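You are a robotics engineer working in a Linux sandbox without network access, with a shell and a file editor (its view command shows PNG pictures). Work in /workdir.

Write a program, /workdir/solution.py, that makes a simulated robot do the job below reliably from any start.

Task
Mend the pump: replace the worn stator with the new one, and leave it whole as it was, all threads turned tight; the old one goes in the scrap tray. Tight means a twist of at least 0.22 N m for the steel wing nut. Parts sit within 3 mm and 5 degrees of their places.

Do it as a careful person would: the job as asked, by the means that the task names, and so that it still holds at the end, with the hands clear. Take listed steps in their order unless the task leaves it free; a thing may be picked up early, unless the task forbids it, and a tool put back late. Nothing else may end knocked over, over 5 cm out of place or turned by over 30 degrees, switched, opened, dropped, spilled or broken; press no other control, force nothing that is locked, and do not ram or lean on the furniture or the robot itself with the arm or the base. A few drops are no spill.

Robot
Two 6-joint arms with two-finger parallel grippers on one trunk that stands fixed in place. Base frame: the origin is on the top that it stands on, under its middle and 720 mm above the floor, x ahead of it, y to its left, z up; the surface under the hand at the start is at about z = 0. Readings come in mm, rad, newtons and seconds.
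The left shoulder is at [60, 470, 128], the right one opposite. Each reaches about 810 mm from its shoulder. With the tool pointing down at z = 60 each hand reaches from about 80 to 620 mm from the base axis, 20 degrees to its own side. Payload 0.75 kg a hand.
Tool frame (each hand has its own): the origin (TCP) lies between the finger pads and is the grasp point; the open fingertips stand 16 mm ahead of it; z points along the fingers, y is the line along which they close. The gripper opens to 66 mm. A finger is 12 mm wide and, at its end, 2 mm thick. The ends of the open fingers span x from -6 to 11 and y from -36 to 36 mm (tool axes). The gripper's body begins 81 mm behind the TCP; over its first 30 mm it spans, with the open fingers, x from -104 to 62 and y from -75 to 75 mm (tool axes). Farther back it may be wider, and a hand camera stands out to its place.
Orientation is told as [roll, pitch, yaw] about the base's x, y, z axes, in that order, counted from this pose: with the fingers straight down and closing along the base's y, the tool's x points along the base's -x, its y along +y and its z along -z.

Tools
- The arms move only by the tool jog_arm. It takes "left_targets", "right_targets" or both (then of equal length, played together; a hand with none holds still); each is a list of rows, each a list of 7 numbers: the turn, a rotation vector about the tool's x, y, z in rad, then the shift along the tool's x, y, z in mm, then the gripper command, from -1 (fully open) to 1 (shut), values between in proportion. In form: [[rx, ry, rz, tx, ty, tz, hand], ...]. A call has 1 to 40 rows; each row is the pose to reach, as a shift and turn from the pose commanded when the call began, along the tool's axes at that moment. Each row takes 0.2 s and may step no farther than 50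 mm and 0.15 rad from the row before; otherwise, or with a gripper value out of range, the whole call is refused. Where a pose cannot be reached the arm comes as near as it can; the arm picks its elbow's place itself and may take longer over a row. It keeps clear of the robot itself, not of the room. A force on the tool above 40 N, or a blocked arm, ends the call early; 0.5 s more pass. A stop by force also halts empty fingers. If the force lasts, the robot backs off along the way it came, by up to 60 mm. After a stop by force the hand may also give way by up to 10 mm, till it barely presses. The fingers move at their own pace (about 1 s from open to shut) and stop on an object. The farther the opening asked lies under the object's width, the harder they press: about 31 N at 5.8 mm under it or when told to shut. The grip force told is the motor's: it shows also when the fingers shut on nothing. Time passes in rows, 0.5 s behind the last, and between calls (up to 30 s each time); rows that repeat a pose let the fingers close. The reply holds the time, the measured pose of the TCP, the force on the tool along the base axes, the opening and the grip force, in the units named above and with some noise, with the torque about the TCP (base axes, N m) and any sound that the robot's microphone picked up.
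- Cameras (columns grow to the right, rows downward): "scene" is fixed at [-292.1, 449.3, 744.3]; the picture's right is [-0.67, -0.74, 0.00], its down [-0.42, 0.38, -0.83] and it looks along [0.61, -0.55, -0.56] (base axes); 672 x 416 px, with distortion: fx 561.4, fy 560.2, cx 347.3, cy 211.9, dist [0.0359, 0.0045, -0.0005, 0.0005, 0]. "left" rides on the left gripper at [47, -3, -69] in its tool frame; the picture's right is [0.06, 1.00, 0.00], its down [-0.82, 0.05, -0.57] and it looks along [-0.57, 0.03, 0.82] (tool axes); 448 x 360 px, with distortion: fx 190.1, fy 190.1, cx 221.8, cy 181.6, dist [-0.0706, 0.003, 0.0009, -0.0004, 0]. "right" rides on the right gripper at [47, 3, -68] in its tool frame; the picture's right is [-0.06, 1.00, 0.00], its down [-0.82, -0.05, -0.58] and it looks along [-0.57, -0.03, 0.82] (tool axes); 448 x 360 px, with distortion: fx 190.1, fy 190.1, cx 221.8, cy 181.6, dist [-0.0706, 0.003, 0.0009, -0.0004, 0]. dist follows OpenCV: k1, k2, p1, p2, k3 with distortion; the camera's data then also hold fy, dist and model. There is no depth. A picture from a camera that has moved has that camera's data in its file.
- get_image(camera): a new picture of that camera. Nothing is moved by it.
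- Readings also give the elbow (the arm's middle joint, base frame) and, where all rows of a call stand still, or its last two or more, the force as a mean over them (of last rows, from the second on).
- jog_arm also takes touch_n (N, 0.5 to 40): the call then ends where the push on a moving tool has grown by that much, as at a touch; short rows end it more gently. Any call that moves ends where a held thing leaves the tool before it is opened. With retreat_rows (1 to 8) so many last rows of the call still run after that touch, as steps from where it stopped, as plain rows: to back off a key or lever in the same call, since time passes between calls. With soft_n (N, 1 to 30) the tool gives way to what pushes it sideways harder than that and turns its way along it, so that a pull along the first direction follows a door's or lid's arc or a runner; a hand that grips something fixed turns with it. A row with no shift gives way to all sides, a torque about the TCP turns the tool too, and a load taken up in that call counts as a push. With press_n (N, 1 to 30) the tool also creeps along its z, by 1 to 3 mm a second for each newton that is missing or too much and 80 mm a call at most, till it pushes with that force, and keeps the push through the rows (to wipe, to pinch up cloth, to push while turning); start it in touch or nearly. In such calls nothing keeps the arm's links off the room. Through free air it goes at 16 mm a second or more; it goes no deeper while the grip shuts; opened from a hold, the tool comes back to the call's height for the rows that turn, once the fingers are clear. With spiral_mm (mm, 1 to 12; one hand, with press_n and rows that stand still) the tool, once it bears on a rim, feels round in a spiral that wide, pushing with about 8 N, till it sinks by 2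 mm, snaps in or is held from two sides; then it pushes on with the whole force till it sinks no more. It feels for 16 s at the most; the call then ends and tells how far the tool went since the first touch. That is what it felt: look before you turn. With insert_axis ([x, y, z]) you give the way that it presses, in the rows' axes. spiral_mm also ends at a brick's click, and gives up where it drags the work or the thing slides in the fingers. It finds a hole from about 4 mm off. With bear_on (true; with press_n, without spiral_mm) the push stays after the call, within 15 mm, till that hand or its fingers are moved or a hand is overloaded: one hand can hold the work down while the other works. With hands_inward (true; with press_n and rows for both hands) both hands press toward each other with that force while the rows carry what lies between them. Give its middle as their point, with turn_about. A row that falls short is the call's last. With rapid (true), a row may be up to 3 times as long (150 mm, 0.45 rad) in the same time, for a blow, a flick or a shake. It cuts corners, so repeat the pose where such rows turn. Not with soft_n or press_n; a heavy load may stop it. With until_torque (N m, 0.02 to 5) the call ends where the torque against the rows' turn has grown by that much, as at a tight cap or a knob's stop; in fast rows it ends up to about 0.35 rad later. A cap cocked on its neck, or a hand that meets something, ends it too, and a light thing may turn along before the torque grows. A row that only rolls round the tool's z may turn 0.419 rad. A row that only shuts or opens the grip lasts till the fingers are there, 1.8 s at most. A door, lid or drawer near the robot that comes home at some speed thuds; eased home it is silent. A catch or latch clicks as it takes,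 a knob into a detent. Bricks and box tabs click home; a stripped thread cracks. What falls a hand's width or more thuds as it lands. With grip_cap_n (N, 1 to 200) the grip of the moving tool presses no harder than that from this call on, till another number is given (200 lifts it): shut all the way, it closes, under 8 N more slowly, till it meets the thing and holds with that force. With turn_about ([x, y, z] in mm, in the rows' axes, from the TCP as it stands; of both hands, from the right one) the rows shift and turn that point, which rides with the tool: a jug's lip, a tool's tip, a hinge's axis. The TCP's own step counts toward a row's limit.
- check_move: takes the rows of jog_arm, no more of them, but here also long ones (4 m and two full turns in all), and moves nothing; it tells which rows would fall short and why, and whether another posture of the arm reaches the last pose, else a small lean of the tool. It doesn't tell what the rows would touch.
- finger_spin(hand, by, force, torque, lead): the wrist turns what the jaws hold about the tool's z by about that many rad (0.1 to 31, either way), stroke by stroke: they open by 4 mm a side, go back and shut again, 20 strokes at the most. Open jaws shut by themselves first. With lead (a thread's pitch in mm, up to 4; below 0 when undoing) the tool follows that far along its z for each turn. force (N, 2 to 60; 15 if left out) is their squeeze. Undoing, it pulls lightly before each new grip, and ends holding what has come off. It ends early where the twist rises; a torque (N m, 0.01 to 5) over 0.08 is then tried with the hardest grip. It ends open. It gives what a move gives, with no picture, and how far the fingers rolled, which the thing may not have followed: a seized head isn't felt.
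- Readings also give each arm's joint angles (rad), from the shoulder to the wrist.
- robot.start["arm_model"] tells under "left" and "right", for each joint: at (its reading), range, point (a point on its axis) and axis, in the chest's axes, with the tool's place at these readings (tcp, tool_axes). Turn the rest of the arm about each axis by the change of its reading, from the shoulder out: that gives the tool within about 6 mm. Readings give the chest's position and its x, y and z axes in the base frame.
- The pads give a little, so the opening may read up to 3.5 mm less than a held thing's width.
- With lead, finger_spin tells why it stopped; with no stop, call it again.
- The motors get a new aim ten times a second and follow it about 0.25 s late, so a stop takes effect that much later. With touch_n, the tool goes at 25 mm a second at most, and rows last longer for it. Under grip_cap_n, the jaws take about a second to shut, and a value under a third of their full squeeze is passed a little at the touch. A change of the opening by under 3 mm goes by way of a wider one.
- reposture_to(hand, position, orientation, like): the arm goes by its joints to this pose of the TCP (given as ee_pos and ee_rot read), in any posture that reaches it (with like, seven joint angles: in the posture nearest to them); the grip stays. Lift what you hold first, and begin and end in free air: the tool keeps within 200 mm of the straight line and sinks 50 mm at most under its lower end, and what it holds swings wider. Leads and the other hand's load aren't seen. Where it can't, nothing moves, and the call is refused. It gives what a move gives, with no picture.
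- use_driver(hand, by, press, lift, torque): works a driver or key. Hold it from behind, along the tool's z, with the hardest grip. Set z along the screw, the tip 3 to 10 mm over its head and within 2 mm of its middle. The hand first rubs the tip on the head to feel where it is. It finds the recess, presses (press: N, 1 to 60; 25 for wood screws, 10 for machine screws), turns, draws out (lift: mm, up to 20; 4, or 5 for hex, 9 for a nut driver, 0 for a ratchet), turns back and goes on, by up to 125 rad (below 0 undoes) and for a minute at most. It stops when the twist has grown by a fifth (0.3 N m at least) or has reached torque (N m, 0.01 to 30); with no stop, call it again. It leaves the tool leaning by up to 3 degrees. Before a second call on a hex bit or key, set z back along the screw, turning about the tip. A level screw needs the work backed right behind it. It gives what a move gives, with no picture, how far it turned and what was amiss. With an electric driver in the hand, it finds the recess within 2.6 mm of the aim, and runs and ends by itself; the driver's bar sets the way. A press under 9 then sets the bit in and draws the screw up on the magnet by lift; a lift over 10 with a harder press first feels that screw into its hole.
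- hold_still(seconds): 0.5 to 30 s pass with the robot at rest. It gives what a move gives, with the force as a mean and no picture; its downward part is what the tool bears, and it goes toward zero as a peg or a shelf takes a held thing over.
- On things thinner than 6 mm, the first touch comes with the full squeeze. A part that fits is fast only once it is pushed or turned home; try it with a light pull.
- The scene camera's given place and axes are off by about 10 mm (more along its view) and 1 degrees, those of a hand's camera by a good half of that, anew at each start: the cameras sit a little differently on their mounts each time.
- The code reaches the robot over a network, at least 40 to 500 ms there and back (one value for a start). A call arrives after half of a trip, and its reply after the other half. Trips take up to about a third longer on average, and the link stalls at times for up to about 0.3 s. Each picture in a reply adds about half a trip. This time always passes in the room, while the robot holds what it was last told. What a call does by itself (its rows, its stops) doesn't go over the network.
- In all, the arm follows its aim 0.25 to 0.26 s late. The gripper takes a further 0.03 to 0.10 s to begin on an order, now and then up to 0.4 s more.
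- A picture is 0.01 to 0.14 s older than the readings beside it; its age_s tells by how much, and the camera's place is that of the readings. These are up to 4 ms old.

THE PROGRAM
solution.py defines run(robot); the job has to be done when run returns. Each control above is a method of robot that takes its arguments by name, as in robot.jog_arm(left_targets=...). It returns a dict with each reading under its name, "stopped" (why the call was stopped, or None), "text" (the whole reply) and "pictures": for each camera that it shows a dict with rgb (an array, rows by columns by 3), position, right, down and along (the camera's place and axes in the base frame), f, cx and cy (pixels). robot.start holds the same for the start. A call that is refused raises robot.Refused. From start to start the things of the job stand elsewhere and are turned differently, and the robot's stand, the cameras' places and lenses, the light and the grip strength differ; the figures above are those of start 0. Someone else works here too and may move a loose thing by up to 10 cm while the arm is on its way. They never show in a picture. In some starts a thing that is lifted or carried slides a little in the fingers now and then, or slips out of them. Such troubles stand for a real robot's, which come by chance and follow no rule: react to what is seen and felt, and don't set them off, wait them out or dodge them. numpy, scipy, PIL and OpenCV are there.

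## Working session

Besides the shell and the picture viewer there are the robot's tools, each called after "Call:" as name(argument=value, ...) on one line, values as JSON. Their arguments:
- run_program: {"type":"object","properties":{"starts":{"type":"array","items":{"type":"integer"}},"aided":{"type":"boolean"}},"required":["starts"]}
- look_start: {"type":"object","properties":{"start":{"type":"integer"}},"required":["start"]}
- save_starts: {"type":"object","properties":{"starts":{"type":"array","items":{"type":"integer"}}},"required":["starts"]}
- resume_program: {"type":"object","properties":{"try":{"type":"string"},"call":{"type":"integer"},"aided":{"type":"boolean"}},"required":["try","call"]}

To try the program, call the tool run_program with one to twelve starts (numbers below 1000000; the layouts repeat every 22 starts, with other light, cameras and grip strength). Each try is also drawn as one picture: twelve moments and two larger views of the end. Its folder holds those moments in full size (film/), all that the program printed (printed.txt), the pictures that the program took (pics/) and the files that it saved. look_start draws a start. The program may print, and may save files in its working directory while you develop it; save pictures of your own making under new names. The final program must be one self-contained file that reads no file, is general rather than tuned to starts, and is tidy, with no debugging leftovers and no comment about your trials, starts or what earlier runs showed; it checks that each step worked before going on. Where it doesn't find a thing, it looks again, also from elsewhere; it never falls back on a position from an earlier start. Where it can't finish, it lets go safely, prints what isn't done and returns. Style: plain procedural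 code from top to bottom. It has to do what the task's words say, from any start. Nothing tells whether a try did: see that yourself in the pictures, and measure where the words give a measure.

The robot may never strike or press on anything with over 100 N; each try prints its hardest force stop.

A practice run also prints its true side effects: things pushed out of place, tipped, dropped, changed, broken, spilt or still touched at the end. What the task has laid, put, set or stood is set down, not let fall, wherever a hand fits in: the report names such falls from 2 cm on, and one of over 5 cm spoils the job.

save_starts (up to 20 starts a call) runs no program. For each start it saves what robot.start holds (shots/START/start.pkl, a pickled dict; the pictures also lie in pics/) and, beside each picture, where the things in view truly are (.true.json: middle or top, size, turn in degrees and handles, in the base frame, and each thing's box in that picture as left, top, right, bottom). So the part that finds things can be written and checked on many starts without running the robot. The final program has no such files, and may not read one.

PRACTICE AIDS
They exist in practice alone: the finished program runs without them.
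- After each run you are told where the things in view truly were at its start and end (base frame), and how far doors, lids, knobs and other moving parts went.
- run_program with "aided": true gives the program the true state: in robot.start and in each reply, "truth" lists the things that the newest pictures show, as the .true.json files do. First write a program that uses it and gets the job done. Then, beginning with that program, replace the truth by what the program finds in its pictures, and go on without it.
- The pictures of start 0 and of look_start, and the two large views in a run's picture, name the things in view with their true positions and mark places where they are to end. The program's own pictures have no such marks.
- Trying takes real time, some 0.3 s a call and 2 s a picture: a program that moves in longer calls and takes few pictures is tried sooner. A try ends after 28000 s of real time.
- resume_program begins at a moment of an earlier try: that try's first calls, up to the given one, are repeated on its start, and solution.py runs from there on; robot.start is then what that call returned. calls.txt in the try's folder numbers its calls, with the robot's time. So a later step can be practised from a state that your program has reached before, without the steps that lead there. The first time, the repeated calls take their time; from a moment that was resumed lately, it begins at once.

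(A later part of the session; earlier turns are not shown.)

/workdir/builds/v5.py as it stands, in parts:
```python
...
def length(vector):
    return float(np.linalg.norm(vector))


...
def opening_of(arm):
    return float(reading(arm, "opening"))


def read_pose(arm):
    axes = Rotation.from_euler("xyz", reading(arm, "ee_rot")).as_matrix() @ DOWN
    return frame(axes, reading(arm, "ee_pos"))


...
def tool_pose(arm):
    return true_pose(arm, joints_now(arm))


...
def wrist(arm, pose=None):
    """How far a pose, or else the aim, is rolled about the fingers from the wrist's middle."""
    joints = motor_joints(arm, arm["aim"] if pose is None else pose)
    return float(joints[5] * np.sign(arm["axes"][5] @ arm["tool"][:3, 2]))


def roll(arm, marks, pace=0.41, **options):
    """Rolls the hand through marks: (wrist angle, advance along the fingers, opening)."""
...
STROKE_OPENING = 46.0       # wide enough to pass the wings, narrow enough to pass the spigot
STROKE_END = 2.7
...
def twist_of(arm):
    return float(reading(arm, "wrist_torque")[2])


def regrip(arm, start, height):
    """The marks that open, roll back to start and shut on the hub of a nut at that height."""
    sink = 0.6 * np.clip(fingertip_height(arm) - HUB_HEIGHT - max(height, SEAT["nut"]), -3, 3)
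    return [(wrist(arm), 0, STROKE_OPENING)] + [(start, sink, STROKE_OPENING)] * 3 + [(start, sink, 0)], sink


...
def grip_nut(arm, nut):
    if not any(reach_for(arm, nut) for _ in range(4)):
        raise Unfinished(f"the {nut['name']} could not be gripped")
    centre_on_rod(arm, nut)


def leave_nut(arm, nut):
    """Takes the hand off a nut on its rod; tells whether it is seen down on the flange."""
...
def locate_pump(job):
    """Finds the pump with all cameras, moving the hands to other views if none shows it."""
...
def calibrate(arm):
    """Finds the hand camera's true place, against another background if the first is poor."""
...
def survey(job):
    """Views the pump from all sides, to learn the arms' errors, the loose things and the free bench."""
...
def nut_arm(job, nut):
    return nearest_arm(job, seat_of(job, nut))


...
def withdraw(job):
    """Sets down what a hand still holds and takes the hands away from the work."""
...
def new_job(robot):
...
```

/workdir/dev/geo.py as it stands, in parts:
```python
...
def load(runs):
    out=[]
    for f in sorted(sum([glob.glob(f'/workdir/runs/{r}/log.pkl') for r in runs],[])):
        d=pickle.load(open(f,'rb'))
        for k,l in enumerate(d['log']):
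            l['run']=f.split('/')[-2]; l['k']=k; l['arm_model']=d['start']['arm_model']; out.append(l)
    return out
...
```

```bash
cd /workdir && sed -n 1010,1560p solution.py
```

```text
    hiding = viewed(picture, things)
    if arm["held"]:
        hiding.append((SHAPES[arm["held"]["kind"]], inverse(arm["mount"]) @ arm["hold"]))
    return [(shape(solids=body["solids"]), pose) for body, pose in hiding]


def sight_pump(arm, picture, wide):
    """How well the pump's edges match in a picture, and the camera's pose that follows from them."""
    scene, guess = pump_scene(arm["job"]), picture["camera"]
    hiding = screens(arm, picture, [(SHAPES[p["kind"]], p["pose"]) for p in lying(arm["job"], "bench")])
    seen = in_sight(picture, viewed(picture, scene) + hiding)
    edges = np.vstack([placed(e, pose) for e, (_, pose) in zip(seen, scene)])
    if len(seen[0]) < 70 or len(edges) < 130:
        return None
    starts = [(0.0, inverse(guess))]
    if wide:
        pans = np.arange(-0.16, 0.161, 0.009)
        turns = twists(grid(pans, pans, [-0.07, 0, 0.07], [0], [0], [0]))
        for offset in np.vstack([np.zeros(3), 14 * np.eye(3), -14 * np.eye(3)]):
            poses = turns @ shift(*offset) @ inverse(guess)
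            scores = edge_scores(picture, edges[::4], poses)
            starts.append((scores.max(), poses[scores.argmax()]))
    pivot = shift(*carry(inverse(guess) @ arm["job"]["pump"], [0, 0, 90]))
    found = []
    for _, start in sorted(starts, key=lambda entry: -entry[0]):
        def view(q):
            return pivot @ twist(q) @ inverse(pivot) @ start
        q, matches = fit([picture], lambda q: [moved_by(view(q), scene) + hiding],
                         [0.05] * 3 + [10.0] * 3 if wide else [0.01] * 3 + [2.0] * 3,
                         reaches=(5, 4, 3, 2, 1.5, 1, 1) if wide else (3, 2, 1.5, 1, 1))
        found.append((share(matches), inverse(view(q))))
        if share(matches) > 0.7:
            break
    return best_of(found)


def look(arm):
    """Takes a picture and, if it shows the pump, learns from it where the hand truly is."""
    picture = hand_picture(arm)
    practised = len(arm["fixes"]) >= 5
    for wide in (False, True) if len(arm["fixes"]) >= 2 else (True,):
        found = sight_pump(arm, picture, wide)
        if found is None:
            break
        match, camera = found
        surprise = gap(picture["camera"], camera)
        odd = practised and (length(surprise[:3]) > 0.03 or length(surprise[3:]) > 7)
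        if match > (0.75 if odd else 0.62):
            learn(arm, camera @ inverse(arm["mount"]))
            picture["camera"] = camera
            break
    return picture


def others(job, part):
    """All that stands on the bench but this part, with the poses in the base frame."""
    return [(SHAPES["pump"], job["pump"])] + [
        (SHAPES[p["kind"]], p["pose"]) for p in lying(job, "pump", "bench") if p is not part]


def recognise(arm, picture, part, poses, least=SURE, allowed=lambda pose: True):
    """Takes the best of these poses for the part's, if the picture bears it out."""
    hiding = screens(arm, picture, others(arm["job"], part))
    found = [match_part(picture, part, pose, hiding) for pose in poses if allowed(pose)]
    match, pose = best_of([(0.0, None)] + [entry for entry in found if allowed(entry[1])])
    if match > least:
        part["pose"] = pose if fallen(pose) else level(pose)
    return match > least


def in_place(arm, picture, part):
    """Whether the picture shows the part at or close to its last place, which is then updated."""
    kind, pose = part["kind"], part["pose"]
    period, radius = 0.0 if fallen(pose) else PERIOD[kind], 1.0 if part["where"] == "pump" else 12.0
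    return recognise(arm, picture, part, [pose]) or recognise(
        arm, picture, part, likely_poses(picture, kind, period, pose, radius))


def on_pump(arm, picture, part):
    """Whether the picture shows the part in its seat or, if it is a nut, anywhere on its rod."""
    kind, seat = part["kind"], seat_of(arm["job"], part)
    poses = [likely_poses(picture, kind, PERIOD[kind], shift(z=z) @ seat, 1.0)[0]
             for z in (np.arange(0, 11, 1.5) if kind == "nut" else [0.0])]
    if recognise(arm, picture, part, poses):
        part["where"] = "pump"
    return part["where"] == "pump"


def plausible(job, picture, part, pose):
    """Whether a part could lie there: the place is free, near enough to be told, of the part's
    colour, and not one where the part has been missed before."""
    points = part_points(part["kind"])
    if any(length((pose - old)[:2, 3]) < 12 and fallen(pose) == fallen(old) for old in part["not_at"]):
        return False
    return (room([pose], points, blocks(job, part))[0] > -6
            and length((pose - picture["camera"])[:3, 3]) < 9 * np.ptp(points, axis=0).max()
            and (not part["colour"] or colour_share(picture, part, pose) > 0.15))


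def anywhere(arm, picture, part, around, wary=True):
    """Searches a picture for a part on the bench, standing or fallen: by its colour, or else round
    this pose. If wary, a part without a colour has to match better than usual."""
    job, kind = arm["job"], part["kind"]
    if kind in SEAT and part["pose"] is not None:
        if length((part["pose"] - seat_of(job, part))[:2, 3]) < 20 and on_pump(arm, picture, part):
            return True
    if part["colour"]:
        areas = [(spot, 40.0, 4) for spot in patches(picture, part["colour"], HEIGHT[kind] / 2, 500.0)[:4]]
    else:
        areas = [(around[:2, 3], 135.0, 10)]
    rests = [(np.eye(4), PERIOD[kind])]
    if part["pose"] is not None:
        rests += [(resting(kind, turn([0, tilt, 0]) @ spin(yaw)), 2 * np.pi)
                  for tilt, yaw in ON_SIDE.get(kind, [])]
    blur = 2.0 if kind in ("flange", "tray") or picture["camera"][2, 3] < 200 else 1.0
    poses = [pose for spot, radius, count in areas for rest, period in rests
             for pose in likely_poses(picture, kind, period, shift(*spot), radius, count, blur, rest)]
    least = SURE + 0.1 * (wary and not part["colour"])
    if recognise(arm, picture, part, poses, least, lambda pose: plausible(job, picture, part, pose)):
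        part["where"] = "bench"
        return True
    return False


def sight_held(arm, picture):
    """Measures how the held part lies in the hand; tells whether the picture shows it there."""
    body, before = SHAPES[arm["held"]["kind"]], inverse(arm["mount"]) @ arm["hold"]
    starts = [before]
    for wide in (False, True):
        if wide:
            slides = grid([0], np.arange(-0.56, 0.57, 0.08), [0], np.arange(-12, 13), [0], np.arange(-8, 25))
            slips = inverse(arm["mount"]) @ twists(slides)
            starts = []
            for yaw in np.arange(-0.6, 0.61, 0.15) if PERIOD[arm["held"]["kind"]] else [0.0]:
                poses = slips @ arm["hold"] @ spin(yaw)
                scores = edge_scores(picture, in_sight(picture, [(body, before @ spin(yaw))])[0][::2], poses)
                starts += [(scores[k], poses[k]) for k in np.argsort(-scores)[:12:3]]
            starts = [pose for _, pose in sorted(starts, key=lambda entry: -entry[0])[:5]]
        found = []
        for start in starts:
            q, matches = fit([picture], lambda q: [[(body, start @ twist(q))]], [0.03, 0.03, 0.3] + [3.0] * 3)
            found.append((matches[0][1], arm["mount"] @ start @ twist(q)))
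        match, hold = best_of(found)
        if match > SURE:
            if arm["held"]["kind"] == "nut" and hold[2, 2] < -0.99:
                hold = frame(DOWN @ spin(yaw_of(frame(DOWN) @ hold))[:3, :3], hold[:3, 3])
            arm["hold"] = hold
            return True
    return False


# ---------------------------------------------------------------- room to move

SAG = 10.0          # how far below its goal a travelling hand may hang
DROOP = {"stator": 16.0, "flange": 10.0, "ring": 2.0, "nut": 0.0}    # what a load adds at full reach


def blocks(job, without=None):
    """The rounded blocks that stand on the bench, apart from those of one part."""
    trunk = shift(*np.mean([arm["errors"][6:8] for arm in job["arms"]], axis=0))
    things = [("trunk", trunk), ("pump", job["pump"])] + [
        (part["kind"], part["pose"]) for part in lying(job, "pump", "bench") if part is not without]
    return [(inverse(level(pose) @ shift(x, y)), *sizes)
            for kind, pose in things for x, y, *sizes in bulk_of(kind, pose)]


def room(poses, points, obstacles, sag=0.0):
    """For each pose, the least distance between the points that ride on it and the obstacles."""
    poses = np.array(poses, np.float32)
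    least = np.full(len(poses), np.inf)
    for back, half_x, half_y, rounding, top in obstacles:
        local = back.astype(np.float32) @ poses
        x, y, z = (local[:, :3, :3] @ points.T.astype(np.float32) + local[:, :3, 3:]).transpose(1, 0, 2)
        beside = np.hypot(np.maximum(np.abs(x) - half_x, 0), np.maximum(np.abs(y) - half_y, 0)) - rounding
        above = z - top - sag
        outside = np.hypot(np.maximum(beside, 0), np.maximum(above, 0))
        inside = np.minimum(np.maximum(beside, above), 0)
        least = np.minimum(least, (outside + inside).min(axis=1))
    return least


def droop(arm, pose):
    """How much lower the hand hangs at this pose for what it holds."""
    reach = length(pose[:2, 3] - shoulder(arm)[:2]) / 600
    return DROOP[arm["held"]["kind"]] * reach ** 2 if arm["held"] else 0.0


def halfway(arm, start, end, t):
    """The pose at the share t of the way, with the wrist kept within its range."""
    sweep = (wrap(bearing(arm, end[:3, 3]) - bearing(arm, start[:3, 3]))
             - wrist_for(arm, end)[1] + wrist_for(arm, start)[1])
    swing = untwist(inverse(spin(sweep) @ start) @ end)[:3]
    attitude = spin(sweep * t) @ start @ turn(swing * t)
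    return frame(attitude[:3, :3], start[:3, 3] + t * (end[:3, 3] - start[:3, 3]))


def raised(arm, pose, height):
    """The pose lifted to that height, or as near to it as the arm reaches."""
    joint = wrist_place(arm, pose)
    headroom = np.sqrt(max(STRETCH ** 2 - length(joint[:2]) ** 2, 0)) - joint[2] - droop(arm, pose)
    return shift(z=max(min(height - pose[2, 3], headroom), 0)) @ pose


def spans_of(stops):
    return [length(b[:3, 3] - a[:3, 3]) + 60 * length(gap(a, b)[:3]) for a, b in zip(stops, stops[1:])]


def route_cost(arm, stops, points, obstacles):
    """The length of a route, each bit counting the more the tighter, lower or farther out it is."""
    poses, spans = [], []
    for start, end, span in zip(stops, stops[1:], spans_of(stops)):
        count = int(span / 18) + 1
        poses += [halfway(arm, start, end, (k + 0.5) / count) for k in range(count)]
        spans += [span / count] * count
    tight = np.maximum(28 - room(poses, points, obstacles, SAG), 0)
    low = np.maximum(95 - np.array([carry(pose, points)[:, 2].min() for pose in poses]), 0)
    far = np.maximum([-slack(arm, shift(z=droop(arm, pose)) @ pose) for pose in poses], 0)
    return float(spans @ (1 + (tight / 8) ** 3 + low / 8 + far ** 2))


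def best_route(arm, goal):
    """The stops of a way to the goal that keeps the hand, with what it holds, clear of things."""
    job, start = arm["job"], tool_pose(arm)
    points, obstacles = hand_points(opening_of(arm)), blocks(job)
    if arm["held"]:
        points = np.vstack([points, carry(arm["hold"], part_points(arm["held"]["kind"]))])
    routes = [[start, goal]]
    for height in range(120, 301, 35):
        first, last = raised(arm, start, height), raised(arm, goal, height)
        routes.append([start, first, last, goal])
        for place in carry(job["pump"], grid([-125, 125], [-110, 0, 110], [0])):
            middle = frame(halfway(arm, first, last, 0.5)[:3, :3], place)
            routes.append([start, first, raised(arm, middle, height), last, goal])
    best = (np.inf, None)
    for stops in routes:
        if sum(spans_of(stops)) < best[0]:
            best = min(best, (route_cost(arm, stops, points, obstacles), stops), key=lambda entry: entry[0])
    return best[1]


def steer(arm, goal):
    for _ in range(3):
        stops = best_route(arm, goal)
        stopped = move(arm, *[shift(z=5 + droop(arm, b)) @ b for a, b in zip(stops, stops[1:])
                              if length(gap(a, b)) > 0.01])
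        check_hold(arm)
        if not stopped:
            return
        rise(arm, 25)
    raise Unfinished(f"the {arm['name']} arm's way is blocked")


def resting_pose(arm):
    return pointing(arm["points"][1] + [170, -170 * arm["side"], 170], -1.2 * arm["side"])


def travel(arm, goal):
    """Steers a hand to the goal, after the other has made way."""
    other, arm["job"]["working"] = arm["job"]["working"], arm
    if other is not None and other is not arm:
        steer(other, resting_pose(other))
    steer(arm, goal)


def ease(arm, poses, opening, lift, without=None):
    """How well these tool poses suit: room round the hand, reach to spare when raised by lift, a
    wrist near its middle and, for a leaning hand, no unknown thing under it."""
    job, points = arm["job"], hand_points(opening)
    bends, rolls = np.abs([wrist_for(arm, pose) for pose in poses]).T
    strained = (rolls > 2.6) | (bends < 0.45) | (bends > 2.0) | [cramped(arm, pose) for pose in poses]
    spare = np.array([slack(arm, shift(z=lift) @ pose) for pose in poses])
    free = room(poses, points, blocks(job, without))
    gaps = np.array([job["clutter"].query(carry(pose, points[::9])[:, :2])[0] for pose in poses])
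    unknown = np.mean(gaps < 12, axis=1) * [length(pose[:2, 2]) for pose in poses]
    return (np.minimum(free, 22) + 3 * np.minimum(free - 6, 0) + 0.2 * np.minimum(spare, 25)
            + 3 * np.minimum(spare, 0) - 1.5 * rolls - 100 * strained - 80 * unknown)


# ---------------------------------------------------------------- picking and placing

# A grip: its height on the part's axis, how far the fingertips pass that point, and its width.
# Side grips take a fallen part; that of a nut is by the tips of its wings.
TOP_GRIP = {"nut": (3.5, 0.0, 14.3), "ring": (5.5, 0.0, 50.8), "stator": (49.0, 0.0, 51.0),
            "flange": (24.0, 0.0, 31.2)}
SIDE_GRIP = {"nut": (17.0, 7.0, 38.0), "stator": (36.0, 14.0, 51.0), "flange": (38.0, 10.0, 31.2)}
STEEPEST = 0.65     # how far the hand can lean without its body meeting the bench
RIGHTING = {"nut": 0.42, "ring": 0.62, "stator": 0.42, "flange": 0.62}  # tilts that parts settle from
EMPTY = 1.3         # the opening under which shut fingers hold nothing
HOVER = 28.0        # how far above the rotor or the rods a part arrives


class Unfinished(Exception):
    """The job cannot go on."""


class Lost(Exception):
    """A part has left the hand, or its place in it."""


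def holds(arm, width):
    return abs(opening_of(arm) - width) < 3.5


def check_hold(arm):
    if arm["held"] and not holds(arm, arm["width"]):
        raise Lost()


def clear_of(width):
    """The opening at which the fingers pass a part of that width."""
    return min(width + 18.0, 66.0)


def slant_of(hold):
    """The angle between the fingers and the axis of the part that they hold."""
    return float(np.arccos(np.clip(-hold[2, 2], -1, 1)))


def hold_at(part, pose):
    """How a part lies in a hand that grips it at this pose. Either end of a stator may be its top."""
    hold = inverse(pose) @ part["pose"]
    if part["kind"] == "stator" and hold[2, 2] > 0:
        return hold @ shift(z=HEIGHT["stator"]) @ turn([np.pi, 0, 0])
    return hold


def take(arm, part):
    """Notes that the hand has a part, which the fingers have centred between them."""
    arm["held"], arm["hold"], arm["width"] = part, hold_at(part, tool_pose(arm)), opening_of(arm)
    arm["hold"][1, 3] = 0.0
    part.update(where="hand", missed=False, not_at=[], barred=[])


def let_go(arm, where):
    part, arm["held"], pose = arm["held"], None, tool_pose(arm) @ arm["hold"]
    part["pose"], part["where"] = pose if fallen(pose) else level(pose), where
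    set_jaws(arm, clear_of(arm["width"]), rows=1)


def grip_of(part, way):
    """The grip for a way of taking a part: a heading, counted from the part's own, a lean and a tilt."""
    closing = spin(yaw_of(level(part["pose"])) + way[0])[:3, 1]
    sideways = abs(closing @ part["pose"][:3, 1]) > 0.7 if part["kind"] == "nut" else fallen(part["pose"])
    return (SIDE_GRIP if sideways else TOP_GRIP)[part["kind"]]


def grasp_pose(part, way=(0.0, 0.0, 0.0)):
    """The tool's pose for taking a part that way, with the fingertips clear of the bench."""
    (heading, lean, tilt), (height, depth, width) = way, grip_of(part, way)
    ahead = 0.6 if width == TOP_GRIP["nut"][2] else FINGERTIP[0]
    middle = shift(*carry(part["pose"], [0, 0, height])) @ spin(yaw_of(level(part["pose"])) + heading)
    slant = turn([tilt, 0, 0]) @ pointing([0, 0, 0], 0.0, lean)
    hand = middle @ slant @ shift(-ahead, 0, depth - FINGERTIP[2])
    tips = carry(hand, FINGERTIP + grid([-5, 5], np.array([-0.5, 0.5]) * clear_of(width), [0]))
    return shift(z=max(0.8 - tips[:, 2].min(), 0)) @ hand


def clear_by(part, pose):
    """How far the hand must rise from this pose until the fingertips are well above the part."""
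    top = carry(part["pose"], part_points(part["kind"]))[:, 2].max()
    return max(top, ROD_TOP if part["where"] == "pump" else 0.0) + 22 - carry(pose, FINGERTIP)[2]


def back_off(arm, part):
    rise(arm, clear_by(part, tool_pose(arm)))


def lean_for(arm, part):
    """How far the hand must lean to reach over a part and, if it is a stator, to hold it over the rotor."""
    places = [] if part["kind"] == "nut" else [part["pose"][:3, 3] + 30 * UP]
    if part["kind"] == "stator":
        places.append(carry(arm["job"]["pump"], [0, 0, ROTOR_TOP + HOVER + DROOP["stator"]]))
    for lean in (0.0, 0.1, 0.16, 0.22, 0.28):
        grasps = [grasp_pose(dict(part, pose=shift(*place)), (bearing(arm, place) + 0.3, lean, 0.0))
                  for place in places]
        if all(slack(arm, grasp) > 0 for grasp in grasps):
            break
    return lean


def grasp_choices(arm, part):
    """The ways to take a part, each with its drawback. A nut is best taken along its wings and the
    flange across its length, from straight above; a fallen part with the hand leaning over its top."""
    kind, loose = part["kind"], part["where"] != "pump"
    if fallen(part["pose"]):
        tilts = [0, -0.33, 0.33] if kind == "stator" else [0]
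        ways = grid([0, np.pi], [-STEEPEST, -0.45, -0.25, 0, 0.25], tilts)
        slants = np.array([slant_of(hold_at(part, grasp_pose(part, way))) for way in ways])
        twice = (12 + 5 * np.abs(ways[:, 1])) * (slants > STEEPEST + RIGHTING[kind])
        return list(zip(twice + 20 * np.abs(ways[:, 2]) + 100 * (kind == "flange") * (slants > 1.75), ways))
    headings = [(12 * abs(np.sin(h)) * (kind == "flange"), h) for h in np.arange(24) * np.pi / 12]
    if kind == "nut":
        headings = [(12 * abs(off), h + off) for h in (-np.pi / 2, np.pi / 2) for off in (0.0, -0.3, 0.3)
                    if loose or not off] + [(10.0, 0.0), (10.0, np.pi)] * loose
    lean = lean_for(arm, part)
    leans = [(0.0, lean)]
    leans += [(8 + 10 * abs(more), lean + more) for more in (-0.5, -0.34, -0.17, 0.17, 0.34, 0.5)
              if loose and lean + more < STEEPEST]
    return [(first + second, (heading, lean, 0.0)) for first, heading in headings for second, lean in leans]


def grasp_room(job, part, way):
    opening = clear_of(grip_of(part, way)[2])
    return room([grasp_pose(part, way)], hand_points(opening), blocks(job, part))[0]


def plan_grasp(arm, part):
    """The way that suits best to take a part by."""
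    found = []
    for drawback, way in grasp_choices(arm, part):
        pose = grasp_pose(part, way)
        barred = any(abs(wrap(way[0] - old[0])) + 2 * abs(way[2] - old[2]) < 0.5 for old in part["barred"])
        score = ease(arm, [pose], clear_of(grip_of(part, way)[2]), clear_by(part, pose), part)[0]
        found.append((score - drawback - 15 * barred, way))
    return best_of(found)[1]


def view_pose(arm, place, aside=0.0, height=250.0):
    """A pose from which the hand's camera sees this place of the bench, ahead of the fingers."""
    obstacles, asides = blocks(arm["job"]), [aside, aside / 2, 0.0, -2.0 * arm["side"]]
    for heading, back in grid(bearing(arm, place) + np.array(asides), np.arange(20, 300, 10)):
        pose = shift(*place[:2], height) @ spin(heading) @ pointing([-back, 0, 0], 0.0)
        within = slack(arm, pose) > 5 and not cramped(arm, pose)
        if within and room([pose], hand_points(66.0), obstacles)[0] > 30:
            return pose
    return resting_pose(arm)


def nearest_arm(job, pose):
    return min(job["arms"], key=lambda arm: length(shoulder(arm)[:2] - pose[:2, 3]))


def hunt(job, part):
    """Looks for a part round its last place, from ever other sides, and then all over the bench."""
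    last = job["pump"] if part["pose"] is None else part["pose"]
    places = [job["pump"] @ shift(x, y) for x, y in grid([-120, 0, 120], np.arange(-300, 301, 120))]
    views = [(place, 0.0) for place in sorted(places, key=lambda place: length((place - last)[:2, 3]))]
    if part["pose"] is not None:
        views = [(last, aside) for aside in (0.0, 1.2, -1.2)] + views
    for wary in (True, False):
        for place, aside in views:
            arm = nearest_arm(job, place)
            travel(arm, view_pose(arm, place[:3, 3], aside, 200.0 if part["kind"] == "nut" else 250.0))
            if not arm["held"]:
                set_jaws(arm, 66.0, rows=1)
            if anywhere(arm, look(arm), part, place, wary):
                return
        part["not_at"] = []
    raise Unfinished(f"the {part['name']} is not to be found")


def find_again(arm, picture, part):
    """Searches for a part that the picture does not show in its place."""
    part["not_at"] = part["not_at"][-2:] + [part["pose"]] if part["missed"] else []
    part["missed"] = True
    if not anywhere(arm, picture, part, part["pose"]):
        hunt(arm["job"], part)


def come_over(arm, part, way):
    """Brings the open hand over a part and looks at it twice; tells whether the way is still good."""
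    space, expected = grasp_room(arm["job"], part, way), part["pose"][:3, 3]
    if space < -7 or slack(arm, grasp_pose(part, way)) < -15:
        raise Unfinished(f"the {part['name']} lies where the hand cannot get at it")
    set_jaws(arm, clear_of(grip_of(part, way)[2]), rows=1)
    for approach, higher in ((travel, 6), (lower, -14)):
        grasp = grasp_pose(part, way)
        approach(arm, shift(z=clear_by(part, grasp) + higher) @ grasp)
        picture = look(arm)
        if not in_place(arm, picture, part) and part["where"] != "pump":
            find_again(arm, picture, part)
            return False
        moved = length(part["pose"][:3, 3] - expected)
        if moved > 25 or grasp_room(arm["job"], part, way) < min(space - 4, 8):
            return False
    return True


def reach_for(arm, part):
    """Brings the open fingers round a part and shuts them; tells whether they hold it."""
    way, empty = plan_grasp(arm, part), False
    if not come_over(arm, part, way):
        return False
    goal, (_, depth, width) = grasp_pose(part, way), grip_of(part, way)
    for allowance in np.array([1.0, 1.0, 1.3, 1.6]) * (1.5 if part["kind"] == "nut" else 2.5):
        lower(arm, goal)
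        ahead, aside, above = gap(goal, tool_pose(arm))[3:] @ spin(heading_of(goal))[:3, :3]
        if above > 10:
            part["barred"].append(way)
            break
        if abs(ahead) < allowance and abs(aside) < 3.0 and abs(above) < max(2.8, 0.6 * depth):
            empty = set_jaws(arm, 0, rows=1) < EMPTY
            if holds(arm, width):
                return True
            set_jaws(arm, clear_of(width), rows=1)
            break
        rise(arm, 14)
    back_off(arm, part)
    if part["where"] != "pump":
        picture = look(arm)
        if empty or not in_place(arm, picture, part):
            find_again(arm, picture, part)
    return False


def check_grip(arm):
    """Takes new bearings and measures the hold again, as a part may slide in the fingers.
    Tells whether the part was seen there."""
    check_hold(arm)
    return sight_held(arm, look(arm))


def lift_to(arm, height):
    """Raises the held part until its underside is at that height."""
    points = carry(tool_pose(arm) @ arm["hold"], part_points(arm["held"]["kind"]))
    rise(arm, height - points[:, 2].min())
    check_grip(arm)


def pick(arm, part):
    """Takes up a part. One that has fallen over, is out of this hand's reach or can only be taken
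    awkwardly is first stood in a better place."""
    kind = part["kind"]
    for _ in range(12):
        helper, loose = nearest_arm(arm["job"], part["pose"]), part["where"] != "pump"
        if helper is not arm and loose and slack(arm, shift(z=40) @ grasp_pose(part)) < 0:
            pick(helper, part)
            park(helper, arm)
        elif reach_for(arm, part):
            take(arm, part)
            handy = slant_of(arm["hold"]) < lean_for(arm, part) + 0.12 and holds(arm, TOP_GRIP[kind][2])
            lift_to(arm, 30.0 if loose else ENTRY[kind] + 16)
            if handy or not loose:
                return
            park(arm)
    raise Unfinished(f"the {part['name']} could not be gripped")


def carrying(arm, place):
    """The tool's pose with the held part at this place."""
    return place @ inverse(arm["hold"])


def best_turn(arm, place, lift):
    """The place, turned as suits the hand best as far as the held part's shape allows."""
    kind = arm["held"]["kind"]
    turns = np.arange(0, 2 * np.pi - 0.01, PERIOD[kind] or np.pi / 12)
    scores = ease(arm, [carrying(arm, place @ spin(t)) for t in turns], clear_of(arm["width"]), lift)
    scores[0] += 10 if PERIOD[kind] else 0
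    return place @ spin(turns[scores.argmax()])
```

```bash
cd /workdir && cat > dev/gauge.py <<'EOF'
# Measures, after a finished try, at which twist each nut starts to turn on.
exec(open('/workdir/builds/v5.py').read())
import pickle
def run(robot):
    start=dict(robot.start)
    start['arm_model']=pickle.load(open('/workdir/shots/0/start.pkl','rb'))['arm_model']
    start['pictures']={c:robot.get_image(camera=c)['pictures'][c] for c in ('left','right')}
    class R: pass
    r=R(); r.start=start
    job=new_job(r); job['robot']=robot
    job['parts']['new'].update(where='pump'); job['parts']['worn'].update(where=None)
    for arm in job['arms']: calibrate(arm)
    locate_pump(job); survey(job)
    for name in ('left nut','right nut'):
        nut=job['parts'][name]; arm=nut_arm(job,nut)
        def yaw():
            rep=robot.get_image(camera=arm['name'])
            ts=[t for t in rep.get('truth') or [] if 'nut' in t['name'] and 'centre' in t]
            if not ts: return None
            t=min(ts,key=lambda t:length(np.array(t['centre'])-tool_pose(arm)[:3,3]))
            return t['yaw']
        grip_nut(arm,nut)
        if wrist(arm)>STROKE_END-0.9:
            roll(arm,regrip(arm,wrist(arm)-np.pi,nut['pose'][2,3])[0])
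        print(name,'gripped, opening',opening_of(arm),'twist',twist_of(arm),'true yaw',yaw())
        w0=wrist(arm)
        for k in range(30):
            roll(arm,[(wrist(arm)+0.04,0,0)])
            print(f'  aim +{wrist(arm)-w0:.2f} hand {np.degrees(wrist(arm,read_pose(arm))-w0):.1f} deg  twist {twist_of(arm):.2f}  true yaw',yaw())
            if twist_of(arm)>0.55: break
        leave_nut(arm,nut)
        for k in range(4):
            roll(arm,[(wrist(arm)+0.06,0,STROKE_OPENING)]); print('  free air twist',twist_of(arm))
    withdraw(job)
EOF
echo "exec(open('/workdir/dev/gauge.py').read())" > solution.py
```

```text
(no output)
```

Call:
resume_program(try="030_start148", call=599, aided=true)

```text
start 148: the program ran to its end; ended at 1087 s after 179 calls; force stops 0; side effects: none; picture: runs/031_start148/film.png
truly, at the start (base frame, mm): new stator middle [337.0, 147.0, 36.0], turned -79.0 degrees; pump seal ring middle [277.0, -50.0, 122.0], turned -90.0 degrees; pump outlet flange middle [277.0, -50.0, 153.0], turned -90.0 degrees; steel wing nut middle [277.0, 12.0, 151.0], turned -90.0 degrees; steel wing nut middle [277.0, -112.0, 151.0], turned -90.0 degrees; worn stator middle [277.0, -50.0, 80.0], turned -90.0 degrees; scrap tray top [274.0, -278.0, 4.0], turned -95.0 degrees; mould partition middle [328.0, 479.0, 29.0], turned -90.0 degrees; mould partition middle [328.0, 437.0, 29.0], turned -90.0 degrees; mould partition middle [328.0, 521.0, 29.0], turned -90.0 degrees; mould partition middle [242.0, 479.0, 29.0], turned -90.0 degrees; mould partition middle [242.0, 437.0, 29.0], turned -90.0 degrees; mould partition middle [242.0, 521.0, 29.0], turned -90.0 degrees; mould partition middle [328.0, 563.0, 29.0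], turned -90.0 degrees; mould partition middle [242.0, 563.0, 29.0], turned -90.0 degrees; mould yoke middle [325.0, 375.0, 9.0], turned -90.0 degrees
truly, at the end (base frame, mm): new stator middle [277.0, -50.0, 80.0], turned -93.0 degrees; pump seal ring middle [277.0, -49.0, 122.0], turned -90.0 degrees; pump outlet flange middle [277.0, -49.0, 153.0], turned -91.0 degrees; steel wing nut middle [277.0, 12.0, 151.0], turned -125.0 degrees; steel wing nut middle [277.0, -112.0, 152.0], turned 9.0 degrees; worn stator middle [273.0, -276.0, 40.0], turned -109.0 degrees; scrap tray top [274.0, -278.0, 4.0], turned -95.0 degrees; scrap tray middle [274.0, -278.0, 20.0], turned -95.0 degrees; mould yoke middle [325.0, 319.0, 9.0], turned -90.0 degrees; mould partition middle [242.0, 437.0, 29.0], turned -90.0 degrees; mould yoke middle [325.0, 375.0, 9.0], turned -90.0 degrees; mould partition middle [328.0, 437.0, 29.0], turned -90.0 degrees; mould partition middle [328.0, 479.0, 29.0], turned -90.0 degrees; mould partition middle [328.0, 521.0, 29.0], turned -90.0 degrees; mould partition middle [328.0, 563.0, 29.0], turned -90.0 degrees; pump leaflet middle [557.0, -399.0, 133.0], turned -104.0 degrees
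0.12  true yaw -124.0
  aim +0.12 hand 6.5 deg  twist 0.13  true yaw -124.0
  aim +0.16 hand 8.9 deg  twist 0.11  true yaw -124.0
  aim +0.20 hand 11.3 deg  twist 0.14  true yaw -124.0
  aim +0.24 hand 13.6 deg  twist 0.07  true yaw -124.0
  aim +0.28 hand 15.7 deg  twist 0.06  true yaw -124.0
  aim +0.32 hand 18.1 deg  twist 0.07  true yaw -124.0
  aim +0.36 hand 20.5 deg  twist 0.02  true yaw -124.0
  aim +0.40 hand 22.3 deg  twist 0.20  true yaw -124.0
  aim +0.44 hand 24.7 deg  twist 0.25  true yaw -124.0
  aim +0.48 hand 26.9 deg  twist 0.38  true yaw -124.0
  aim +0.52 hand 28.7 deg  twist 0.47  true yaw -124.0
  aim +0.56 hand 30.7 deg  twist 0.72  true yaw -125.0
  free air twist 0.01
  free air twist -0.01
  free air twist 0.04
  free air twist 0.02
right nut gripped, opening 14.9 twist 0.0 true yaw 50.0
  aim +0.04 hand 1.9 deg  twist 0.19  true yaw 50.0
  aim +0.08 hand 4.0 deg  twist 0.15  true yaw 50.0
  aim +0.12 hand 6.2 deg  twist 0.11  true yaw 49.0
  aim +0.16 hand 8.6 deg  twist 0.12  true yaw 49.0
  aim +0.20 hand 11.0 deg  twist 0.09  true yaw 49.0
  aim +0.24 hand 13.1 deg  twist 0.06  true yaw 50.0
  aim +0.28 hand 15.3 deg  twist 0.03  true yaw 50.0
  aim +0.32 hand 17.5 deg  twist 0.05  true yaw 50.0
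  aim +0.36 hand 20.2 deg  twist 0.10  true yaw 50.0
  aim +0.40 hand 22.4 deg  twist 0.21  true yaw 49.0
  aim +0.44 hand 24.4 deg  twist 0.24  true yaw 49.0
  aim +0.48 hand 26.7 deg  twist 0.26  true yaw 48.0
  aim +0.52 hand 29.1 deg  twist 0.25  true yaw 47.0
  aim +0.56 hand 31.1 deg  twist 0.24  true yaw 45.0
  aim +0.60 hand 33.3 deg  twist 0.25  true yaw 43.0
  aim +0.64 hand 35.6 deg  twist 0.26  true yaw 41.0
  aim +0.68 hand 38.3 deg  twist 0.23  true yaw 38.0
  aim +0.72 hand 40.2 deg  twist 0.37  true yaw 36.0
  aim +0.76 hand 42.8 deg  twist 0.28  true yaw 34.0
  aim +0.80 hand 45.2 deg  twist 0.34  true yaw 32.0
  aim +0.84 hand 47.3 deg  twist 0.33  true yaw 29.0
  aim +0.88 hand 49.6 deg  twist 0.37  true yaw 27.0
  aim +0.92 hand 52.1 deg  twist 0.34  true yaw 25.0
  aim +0.96 hand 53.8 deg  twist 0.36  true yaw 23.0
  aim +1.00 hand 56.1 deg  twist 0.34  true yaw 21.0
  aim +1.04 hand 58.5 deg  twist 0.40  true yaw 19.0
  aim +1.08 hand 60.7 deg  twist 0.36  true yaw 16.0
  aim +1.12 hand 62.9 deg  twist 0.41  true yaw 14.0
  aim +1.16 hand 65.7 deg  twist 0.41  true yaw 12.0
  aim +1.20 hand 67.8 deg  twist 0.42  true yaw 10.0
  free air twist 0.02
  free air twist 0.02
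  free air twist 0.02
  free air twist -0.01
```

```bash
cd /workdir && cp builds/v5.py solution.py && head -8 runs/031_start148/printed.txt; ls runs/031_start148 runs/030_start148/pics | tail -30; ls runs/029_start140; grep -n -i "tight\|twist" runs/029_start1*/trace.txt | head -80
```

```text
left nut gripped, opening 14.7 twist 0.06 true yaw -124.0
  aim +0.04 hand 2.1 deg  twist 0.12  true yaw -124.0
  aim +0.08 hand 4.4 deg  twist 0.12  true yaw -124.0
  aim +0.12 hand 6.5 deg  twist 0.13  true yaw -124.0
  aim +0.16 hand 8.9 deg  twist 0.11  true yaw -124.0
  aim +0.20 hand 11.3 deg  twist 0.14  true yaw -124.0
  aim +0.24 hand 13.6 deg  twist 0.07  true yaw -124.0
  aim +0.28 hand 15.7 deg  twist 0.06  true yaw -124.0
510_left.json
510_left.png
558_left.json
558_left.png
561_left.json
561_left.png
565_left.json
565_left.png
593_left.json
593_left.png
597_right.json
597_right.png
602_right.json
602_right.png
620_right.json
620_right.png
624_left.json
624_left.png
635_left.json
635_left.png
646_left.json
646_left.png

runs/031_start148:
calls.txt
film
film.png
pics
printed.txt
solution.py
calls.txt
film
film.png
pics
pl.pkl
printed.txt
solution.py
state_1.pkl
state_10.pkl
state_11.pkl
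state_2.pkl
state_3.pkl
state_4.pkl
state_5.pkl
state_6.pkl
state_7.pkl
state_8.pkl
state_9.pkl
trace.txt
runs/029_start130/trace.txt:641:STEP 11 tighten_in_turn  time 1083.10
runs/029_start130/trace.txt:662:    tight 0.85 -0.06 12.00 [-0.2 0.6 0.2] [0.0 0.0 0.0 0.0 0.0 0.0] T[277, 12] foot 140 yaw -99 tilt 0
runs/029_start130/trace.txt:663:    tight 0.88 0.27 11.90 [-1.1 2.3 0.0] [0.2 -0.0 -1.0 -0.1 -0.1 0.0] T[277, 12] foot 140 yaw -99 tilt 0
runs/029_start130/trace.txt:664:    tight 0.92 0.31 11.90 [-0.6 0.4 2.4] [0.2 0.0 -1.3 -0.3 -0.1 0.0] T[277, 12] foot 140 yaw -101 tilt 0
runs/029_start130/trace.txt:665:    tight 0.95 0.39 11.90 [1.3 -0.3 -0.5] [0.3 0.1 -1.4 -0.5 0.0 -0.1] T[277, 12] foot 140 yaw -102 tilt 0
runs/029_start130/trace.txt:666:    tight 0.99 0.38 11.90 [-0.2 1.6 0.3] [0.2 0.0 -1.0 -0.8 0.1 0.2] T[277, 12] foot 140 yaw -105 tilt 0
runs/029_start130/trace.txt:667:    tight 1.02 0.34 11.90 [1.2 -1.4 0.0] [0.2 0.1 -1.3 -1.0 0.2 0.2] T[277, 12] foot 140 yaw -106 tilt 0
runs/029_start130/trace.txt:669:    tight 1.30 0.04 11.00 [-0.3 1.2 2.4] [0.0 0.0 0.0 0.0 0.0 0.0] T[277, 12] foot 140 yaw -123 tilt 0
runs/029_start130/trace.txt:670:    tight 1.34 0.51 11.00 [-0.1 2.7 0.1] [0.1 -0.0 -1.3 0.0 -0.1 -0.1] T[277, 12] foot 140 yaw -124 tilt 0
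runs/029_start130/trace.txt:697:    tight 1.07 -0.05 14.00 [-1.3 -0.3 3.1] [0.0 0.0 0.0 0.0 0.0 0.0] T[277, -112] foot 140 yaw 23 tilt 0
runs/029_start130/trace.txt:698:    tight 1.11 0.28 14.10 [0.8 0.3 -0.1] [-0.1 0.1 -0.8 0.0 0.0 0.0] T[277, -112] foot 140 yaw 22 tilt 0
runs/029_start130/trace.txt:699:    tight 1.14 0.29 14.10 [1.1 0.7 -0.7] [-0.1 -0.0 -0.9 -0.1 0.0 0.0] T[277, -112] foot 140 yaw 21 tilt 0
runs/029_start130/trace.txt:700:    tight 1.18 0.33 14.10 [-0.1 0.5 -2.5] [-0.0 0.1 -1.0 -0.1 0.0 0.0] T[277, -112] foot 140 yaw 19 tilt 0
runs/029_start130/trace.txt:701:    tight 1.21 0.34 14.10 [-0.5 -0.4 1.0] [-0.1 0.0 -1.1 -0.1 0.0 0.0] T[277, -112] foot 140 yaw 17 tilt 0
runs/029_start130/trace.txt:702:    tight 1.25 0.28 14.10 [0.3 -0.5 -3.1] [-0.0 0.1 -1.1 -0.1 -0.1 0.0] T[277, -112] foot 140 yaw 15 tilt 0
runs/029_start130/trace.txt:704:    tight 2.00 0.16 14.10 [-1.0 -0.6 3.0] [0.0 0.0 0.0 0.0 0.0 0.0] T[277, -112] foot 140 yaw -28 tilt 0
runs/029_start130/trace.txt:705:    tight 2.04 0.53 14.10 [0.5 -0.3 -4.1] [-0.1 -0.1 -1.4 0.0 0.0 0.0] T[277, -112] foot 140 yaw -28 tilt 0
runs/029_start130/trace.txt:734:    tight 1.50 -0.06 13.90 [0.0 0.9 0.2] [0.0 0.0 0.0 0.0 0.0 0.0] T[277, 12] foot 140 yaw -123 tilt 0
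runs/029_start130/trace.txt:735:    tight 1.53 0.32 14.00 [-1.3 0.0 -1.7] [0.1 -0.1 -1.3 0.1 0.0 0.0] T[277, 12] foot 140 yaw -123 tilt 0
runs/029_start130/trace.txt:736:    tight 1.57 0.46 13.90 [0.4 -1.4 -1.1] [0.2 -0.1 -1.7 0.1 0.0 0.0] T[277, 12] foot 140 yaw -123 tilt 0
runs/029_start133/trace.txt:637:STEP 11 tighten_in_turn  time 1083.00
runs/029_start133/trace.txt:661:    tight 0.91 -0.06 13.90 [0.7 0.6 1.0] [0.0 0.0 0.0 0.0 0.0 0.0] T[277, 12] foot 140 yaw -97 tilt 0
runs/029_start133/trace.txt:662:    tight 0.95 0.26 13.90 [0.3 -0.8 2.7] [0.0 0.1 -1.0 0.0 0.0 0.0] T[277, 12] foot 140 yaw -97 tilt 0
runs/029_start133/trace.txt:663:    tight 0.98 0.25 14.00 [-0.3 -1.7 0.7] [0.0 0.1 -1.1 0.0 0.1 0.0] T[277, 12] foot 140 yaw -99 tilt 0
runs/029_start133/trace.txt:664:    tight 1.02 0.31 14.00 [-1.1 -0.6 1.0] [0.0 0.1 -1.4 0.0 0.1 0.0] T[277, 12] foot 140 yaw -100 tilt 0
runs/029_start133/trace.txt:665:    tight 1.05 0.32 14.00 [-0.1 -0.7 0.8] [0.0 0.1 -1.2 -0.1 0.2 0.1] T[277, 12] foot 140 yaw -102 tilt 0
runs/029_start133/trace.txt:666:    tight 1.09 0.37 14.00 [-0.8 0.7 -2.5] [-0.0 0.2 -1.3 -0.1 0.3 0.0] T[277, 12] foot 140 yaw -104 tilt 0
runs/029_start133/trace.txt:668:    tight 1.37 0.24 14.60 [-0.2 0.0 -1.2] [0.0 0.0 0.0 0.0 0.0 0.0] T[277, 12] foot 140 yaw -119 tilt 0
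runs/029_start133/trace.txt:669:    tight 1.40 0.55 14.60 [-1.5 -0.9 4.3] [0.0 0.0 -1.1 0.1 0.1 0.0] T[277, 12] foot 140 yaw -119 tilt 0
runs/029_start133/trace.txt:695:    tight 0.94 -0.06 14.00 [-1.6 -1.1 3.2] [0.0 0.0 0.0 0.0 0.0 0.0] T[277, -112] foot 140 yaw 33 tilt 0
runs/029_start133/trace.txt:696:    tight 0.97 0.21 14.00 [0.4 0.0 1.7] [0.0 -0.0 -1.4 0.0 0.0 0.0] T[277, -112] foot 140 yaw 33 tilt 0
runs/029_start133/trace.txt:697:    tight 1.01 0.23 14.00 [1.5 -0.1 2.5] [-0.1 -0.1 -1.5 -0.1 0.0 0.0] T[277, -112] foot 140 yaw 31 tilt 0
runs/029_start133/trace.txt:698:    tight 1.04 0.26 14.00 [-0.3 0.2 1.5] [-0.1 -0.1 -1.2 -0.1 0.0 0.0] T[277, -112] foot 140 yaw 29 tilt 0
runs/029_start133/trace.txt:699:    tight 1.08 0.24 14.00 [0.4 0.2 2.0] [0.0 -0.0 -1.4 -0.1 0.0 0.0] T[277, -112] foot 140 yaw 27 tilt 0
runs/029_start133/trace.txt:700:    tight 1.11 0.29 14.00 [0.2 0.2 2.2] [-0.0 0.0 -1.6 -0.1 0.0 0.0] T[277, -112] foot 140 yaw 26 tilt 0
runs/029_start133/trace.txt:702:    tight 1.87 0.11 14.10 [1.1 0.8 -1.1] [0.0 0.0 0.0 0.0 0.0 0.0] T[277, -112] foot 140 yaw -18 tilt 0
runs/029_start133/trace.txt:703:    tight 1.91 0.42 14.10 [-0.8 -0.7 -1.1] [0.0 -0.0 -1.3 0.0 0.1 0.0] T[277, -112] foot 140 yaw -19 tilt 0
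runs/029_start133/trace.txt:704:    tight 1.94 0.48 14.10 [-0.1 -1.7 0.9] [0.1 -0.0 -1.2 0.0 0.1 0.0] T[277, -112] foot 140 yaw -20 tilt 0
runs/029_start133/trace.txt:729:    tight 1.35 0.04 14.20 [-0.7 -1.6 0.2] [0.0 0.0 0.0 0.0 0.0 0.0] T[277, 12] foot 140 yaw -119 tilt 0
runs/029_start133/trace.txt:730:    tight 1.39 0.41 14.20 [0.2 -0.5 4.6] [0.0 0.0 -1.4 0.0 0.1 0.1] T[277, 12] foot 140 yaw -119 tilt 0
runs/029_start133/trace.txt:731:    tight 1.42 0.55 14.20 [-2.2 -1.1 4.0] [0.1 0.0 -1.5 0.2 0.1 0.1] T[277, 12] foot 140 yaw -119 tilt 0
runs/029_start134/trace.txt:582:STEP 11 tighten_in_turn  time 912.80
runs/029_start134/trace.txt:604:    tight 1.08 0.01 14.00 [1.0 -1.0 0.0] [0.0 0.0 0.0 0.0 0.0 0.0] T[277, 12] foot 140 yaw -103 tilt 0
runs/029_start134/trace.txt:605:    tight 1.11 0.26 14.00 [-1.3 -1.2 1.2] [0.1 0.0 -1.5 0.0 0.1 0.0] T[277, 12] foot 140 yaw -104 tilt 0
runs/029_start134/trace.txt:606:    tight 1.15 0.30 14.10 [-1.1 0.3 -4.7] [0.2 0.0 -1.4 -0.1 0.1 0.0] T[277, 12] foot 140 yaw -105 tilt 0
runs/029_start134/trace.txt:607:    tight 1.18 0.34 14.10 [-0.1 -2.0 1.3] [0.2 0.1 -1.7 -0.1 0.2 0.0] T[277, 12] foot 140 yaw -107 tilt 0
runs/029_start134/trace.txt:608:    tight 1.22 0.34 14.10 [1.4 -1.2 -1.7] [0.2 0.1 -1.2 -0.1 0.3 0.0] T[277, 12] foot 140 yaw -109 tilt 0
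runs/029_start134/trace.txt:609:    tight 1.25 0.28 14.10 [0.2 -1.7 4.3] [0.2 0.0 -1.7 -0.2 0.3 0.0] T[277, 12] foot 140 yaw -110 tilt 0
runs/029_start134/trace.txt:611:    tight 1.65 0.39 15.30 [0.0 -0.4 3.3] [0.0 0.0 0.0 0.0 0.0 0.0] T[277, 12] foot 140 yaw -129 tilt 0
runs/029_start134/trace.txt:612:    tight 1.69 0.57 15.20 [-1.1 0.1 -0.6] [0.1 -0.1 -1.3 0.1 0.3 0.0] T[277, 12] foot 140 yaw -130 tilt 0
runs/029_start134/trace.txt:638:    tight 0.45 -0.06 13.90 [0.4 0.2 1.1] [0.0 0.0 0.0 0.0 0.0 0.0] T[277, -112] foot 140 yaw 59 tilt 0
runs/029_start134/trace.txt:639:    tight 0.49 0.18 13.90 [-0.2 0.7 3.4] [-0.1 0.0 -1.2 0.0 0.0 0.0] T[277, -112] foot 140 yaw 58 tilt 0
runs/029_start134/trace.txt:640:    tight 0.52 0.18 13.90 [-0.4 0.1 1.0] [-0.0 -0.0 -1.2 0.0 -0.1 0.0] T[277, -112] foot 140 yaw 57 tilt 0
runs/029_start134/trace.txt:641:    tight 0.56 0.25 13.90 [-0.1 0.5 3.2] [-0.1 0.0 -1.2 0.0 -0.1 0.0] T[277, -112] foot 140 yaw 55 tilt 0
runs/029_start134/trace.txt:642:    tight 0.59 0.21 13.90 [-0.2 1.0 4.1] [-0.2 0.0 -1.3 0.0 -0.1 0.0] T[277, -112] foot 140 yaw 53 tilt 0
runs/029_start134/trace.txt:643:    tight 0.63 0.22 14.00 [0.6 0.2 2.1] [-0.1 0.0 -1.3 0.0 -0.2 0.1] T[277, -112] foot 140 yaw 51 tilt 0
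runs/029_start134/trace.txt:645:    tight 1.58 0.10 14.00 [0.5 0.4 2.8] [0.0 0.0 0.0 0.0 0.0 0.0] T[277, -112] foot 140 yaw -3 tilt 0
runs/029_start134/trace.txt:646:    tight 1.61 0.43 14.40 [1.0 -0.1 2.4] [-0.0 0.2 -1.3 -0.1 0.1 0.1] T[277, -112] foot 140 yaw -4 tilt 0
runs/029_start134/trace.txt:647:    tight 1.65 0.48 14.50 [0.5 -0.8 2.6] [0.0 0.1 -1.0 -0.1 0.1 0.1] T[277, -112] foot 140 yaw -5 tilt 0
runs/029_start134/trace.txt:677:    tight 1.60 0.07 14.10 [1.1 -0.8 0.5] [0.0 0.0 0.0 0.0 0.0 0.0] T[277, 12] foot 140 yaw -128 tilt 0
runs/029_start134/trace.txt:678:    tight 1.63 0.39 14.10 [-0.6 -1.9 1.3] [0.0 0.0 -1.8 0.0 0.0 0.0] T[277, 12] foot 140 yaw -128 tilt 0
runs/029_start134/trace.txt:679:    tight 1.67 0.66 14.30 [-0.8 -0.6 0.1] [0.0 0.0 -1.9 0.1 0.0 0.1] T[277, 12] foot 140 yaw -128 tilt 0
runs/029_start136/trace.txt:694:STEP 11 tighten_in_turn  time 1261.40
runs/029_start136/trace.txt:714:    tight 1.06 0.00 14.10 [0.1 -0.6 2.2] [0.0 0.0 0.0 0.0 0.0 0.0] T[277, 12] foot 140 yaw -102 tilt 0
runs/029_start136/trace.txt:715:    tight 1.10 0.24 14.10 [0.9 -1.8 0.1] [0.0 -0.0 -1.4 0.0 0.0 0.0] T[277, 12] foot 140 yaw -103 tilt 0
runs/029_start136/trace.txt:716:    tight 1.13 0.31 14.20 [0.4 -1.2 1.2] [0.1 -0.1 -1.5 0.1 0.1 0.0] T[277, 12] foot 140 yaw -104 tilt 0
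runs/029_start136/trace.txt:717:    tight 1.17 0.34 14.20 [-0.4 0.1 0.5] [0.1 -0.1 -1.5 0.1 0.1 0.0] T[277, 12] foot 140 yaw -106 tilt 0
runs/029_start136/trace.txt:718:    tight 1.20 0.31 14.20 [0.2 -0.8 0.8] [0.1 -0.1 -1.5 0.1 0.1 0.0] T[277, 12] foot 140 yaw -107 tilt 0
runs/029_start136/trace.txt:719:    tight 1.24 0.32 14.20 [-0.4 -2.4 -3.1] [0.1 -0.0 -1.5 0.1 0.1 0.0] T[277, 12] foot 140 yaw -109 tilt 0
runs/029_start136/trace.txt:721:    tight 1.53 0.17 14.60 [0.2 -0.5 3.5] [0.0 0.0 0.0 0.0 0.0 0.0] T[277, 12] foot 140 yaw -127 tilt 0
runs/029_start136/trace.txt:722:    tight 1.56 0.46 14.70 [-0.8 -1.0 -4.7] [-0.0 -0.1 -1.3 0.0 0.0 0.0] T[277, 12] foot 140 yaw -127 tilt 0
runs/029_start136/trace.txt:748:    tight 0.48 -0.02 14.40 [0.3 -1.4 -0.9] [0.0 0.0 0.0 0.0 0.0 0.0] T[277, -112] foot 140 yaw 55 tilt 0
runs/029_start136/trace.txt:749:    tight 0.51 0.20 14.40 [0.1 -0.2 -1.6] [0.0 -0.1 -1.4 0.0 -0.1 -0.1] T[277, -112] foot 140 yaw 54 tilt 0
runs/029_start136/trace.txt:750:    tight 0.55 0.22 14.40 [0.8 0.8 -2.3] [-0.0 -0.1 -1.1 0.0 -0.1 -0.1] T[277, -112] foot 140 yaw 52 tilt 0
runs/029_start136/trace.txt:751:    tight 0.58 0.22 14.40 [0.6 0.6 -2.3] [-0.1 -0.1 -1.2 0.0 -0.1 0.0] T[277, -112] foot 140 yaw 50 tilt 0
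runs/029_start136/trace.txt:752:    tight 0.62 0.25 14.40 [0.2 0.8 -3.4] [-0.0 -0.1 -1.3 0.0 -0.2 0.0] T[277, -112] foot 140 yaw 49 tilt 0
runs/029_start136/trace.txt:753:    tight 0.65 0.24 14.40 [0.1 -0.2 -3.7] [-0.0 -0.1 -1.3 0.0 -0.2 0.0] T[277, -112] foot 140 yaw 47 tilt 0
runs/029_start136/trace.txt:755:    tight 1.44 0.00 14.50 [-0.2 -0.5 -1.6] [0.0 0.0 0.0 0.0 0.0 0.0] T[277, -112] foot 140 yaw 1 tilt 0
runs/029_start136/trace.txt:756:    tight 1.48 0.37 14.50 [1.0 0.2 -2.4] [0.1 -0.0 -1.2 -0.1 0.0 0.0] T[277, -112] foot 140 yaw 0 tilt 0
runs/029_start136/trace.txt:757:    tight 1.51 0.43 14.20 [1.3 0.1 -1.7] [0.1 0.0 -1.1 -0.1 0.1 0.0] T[277, -112] foot 140 yaw -1 tilt 0
```

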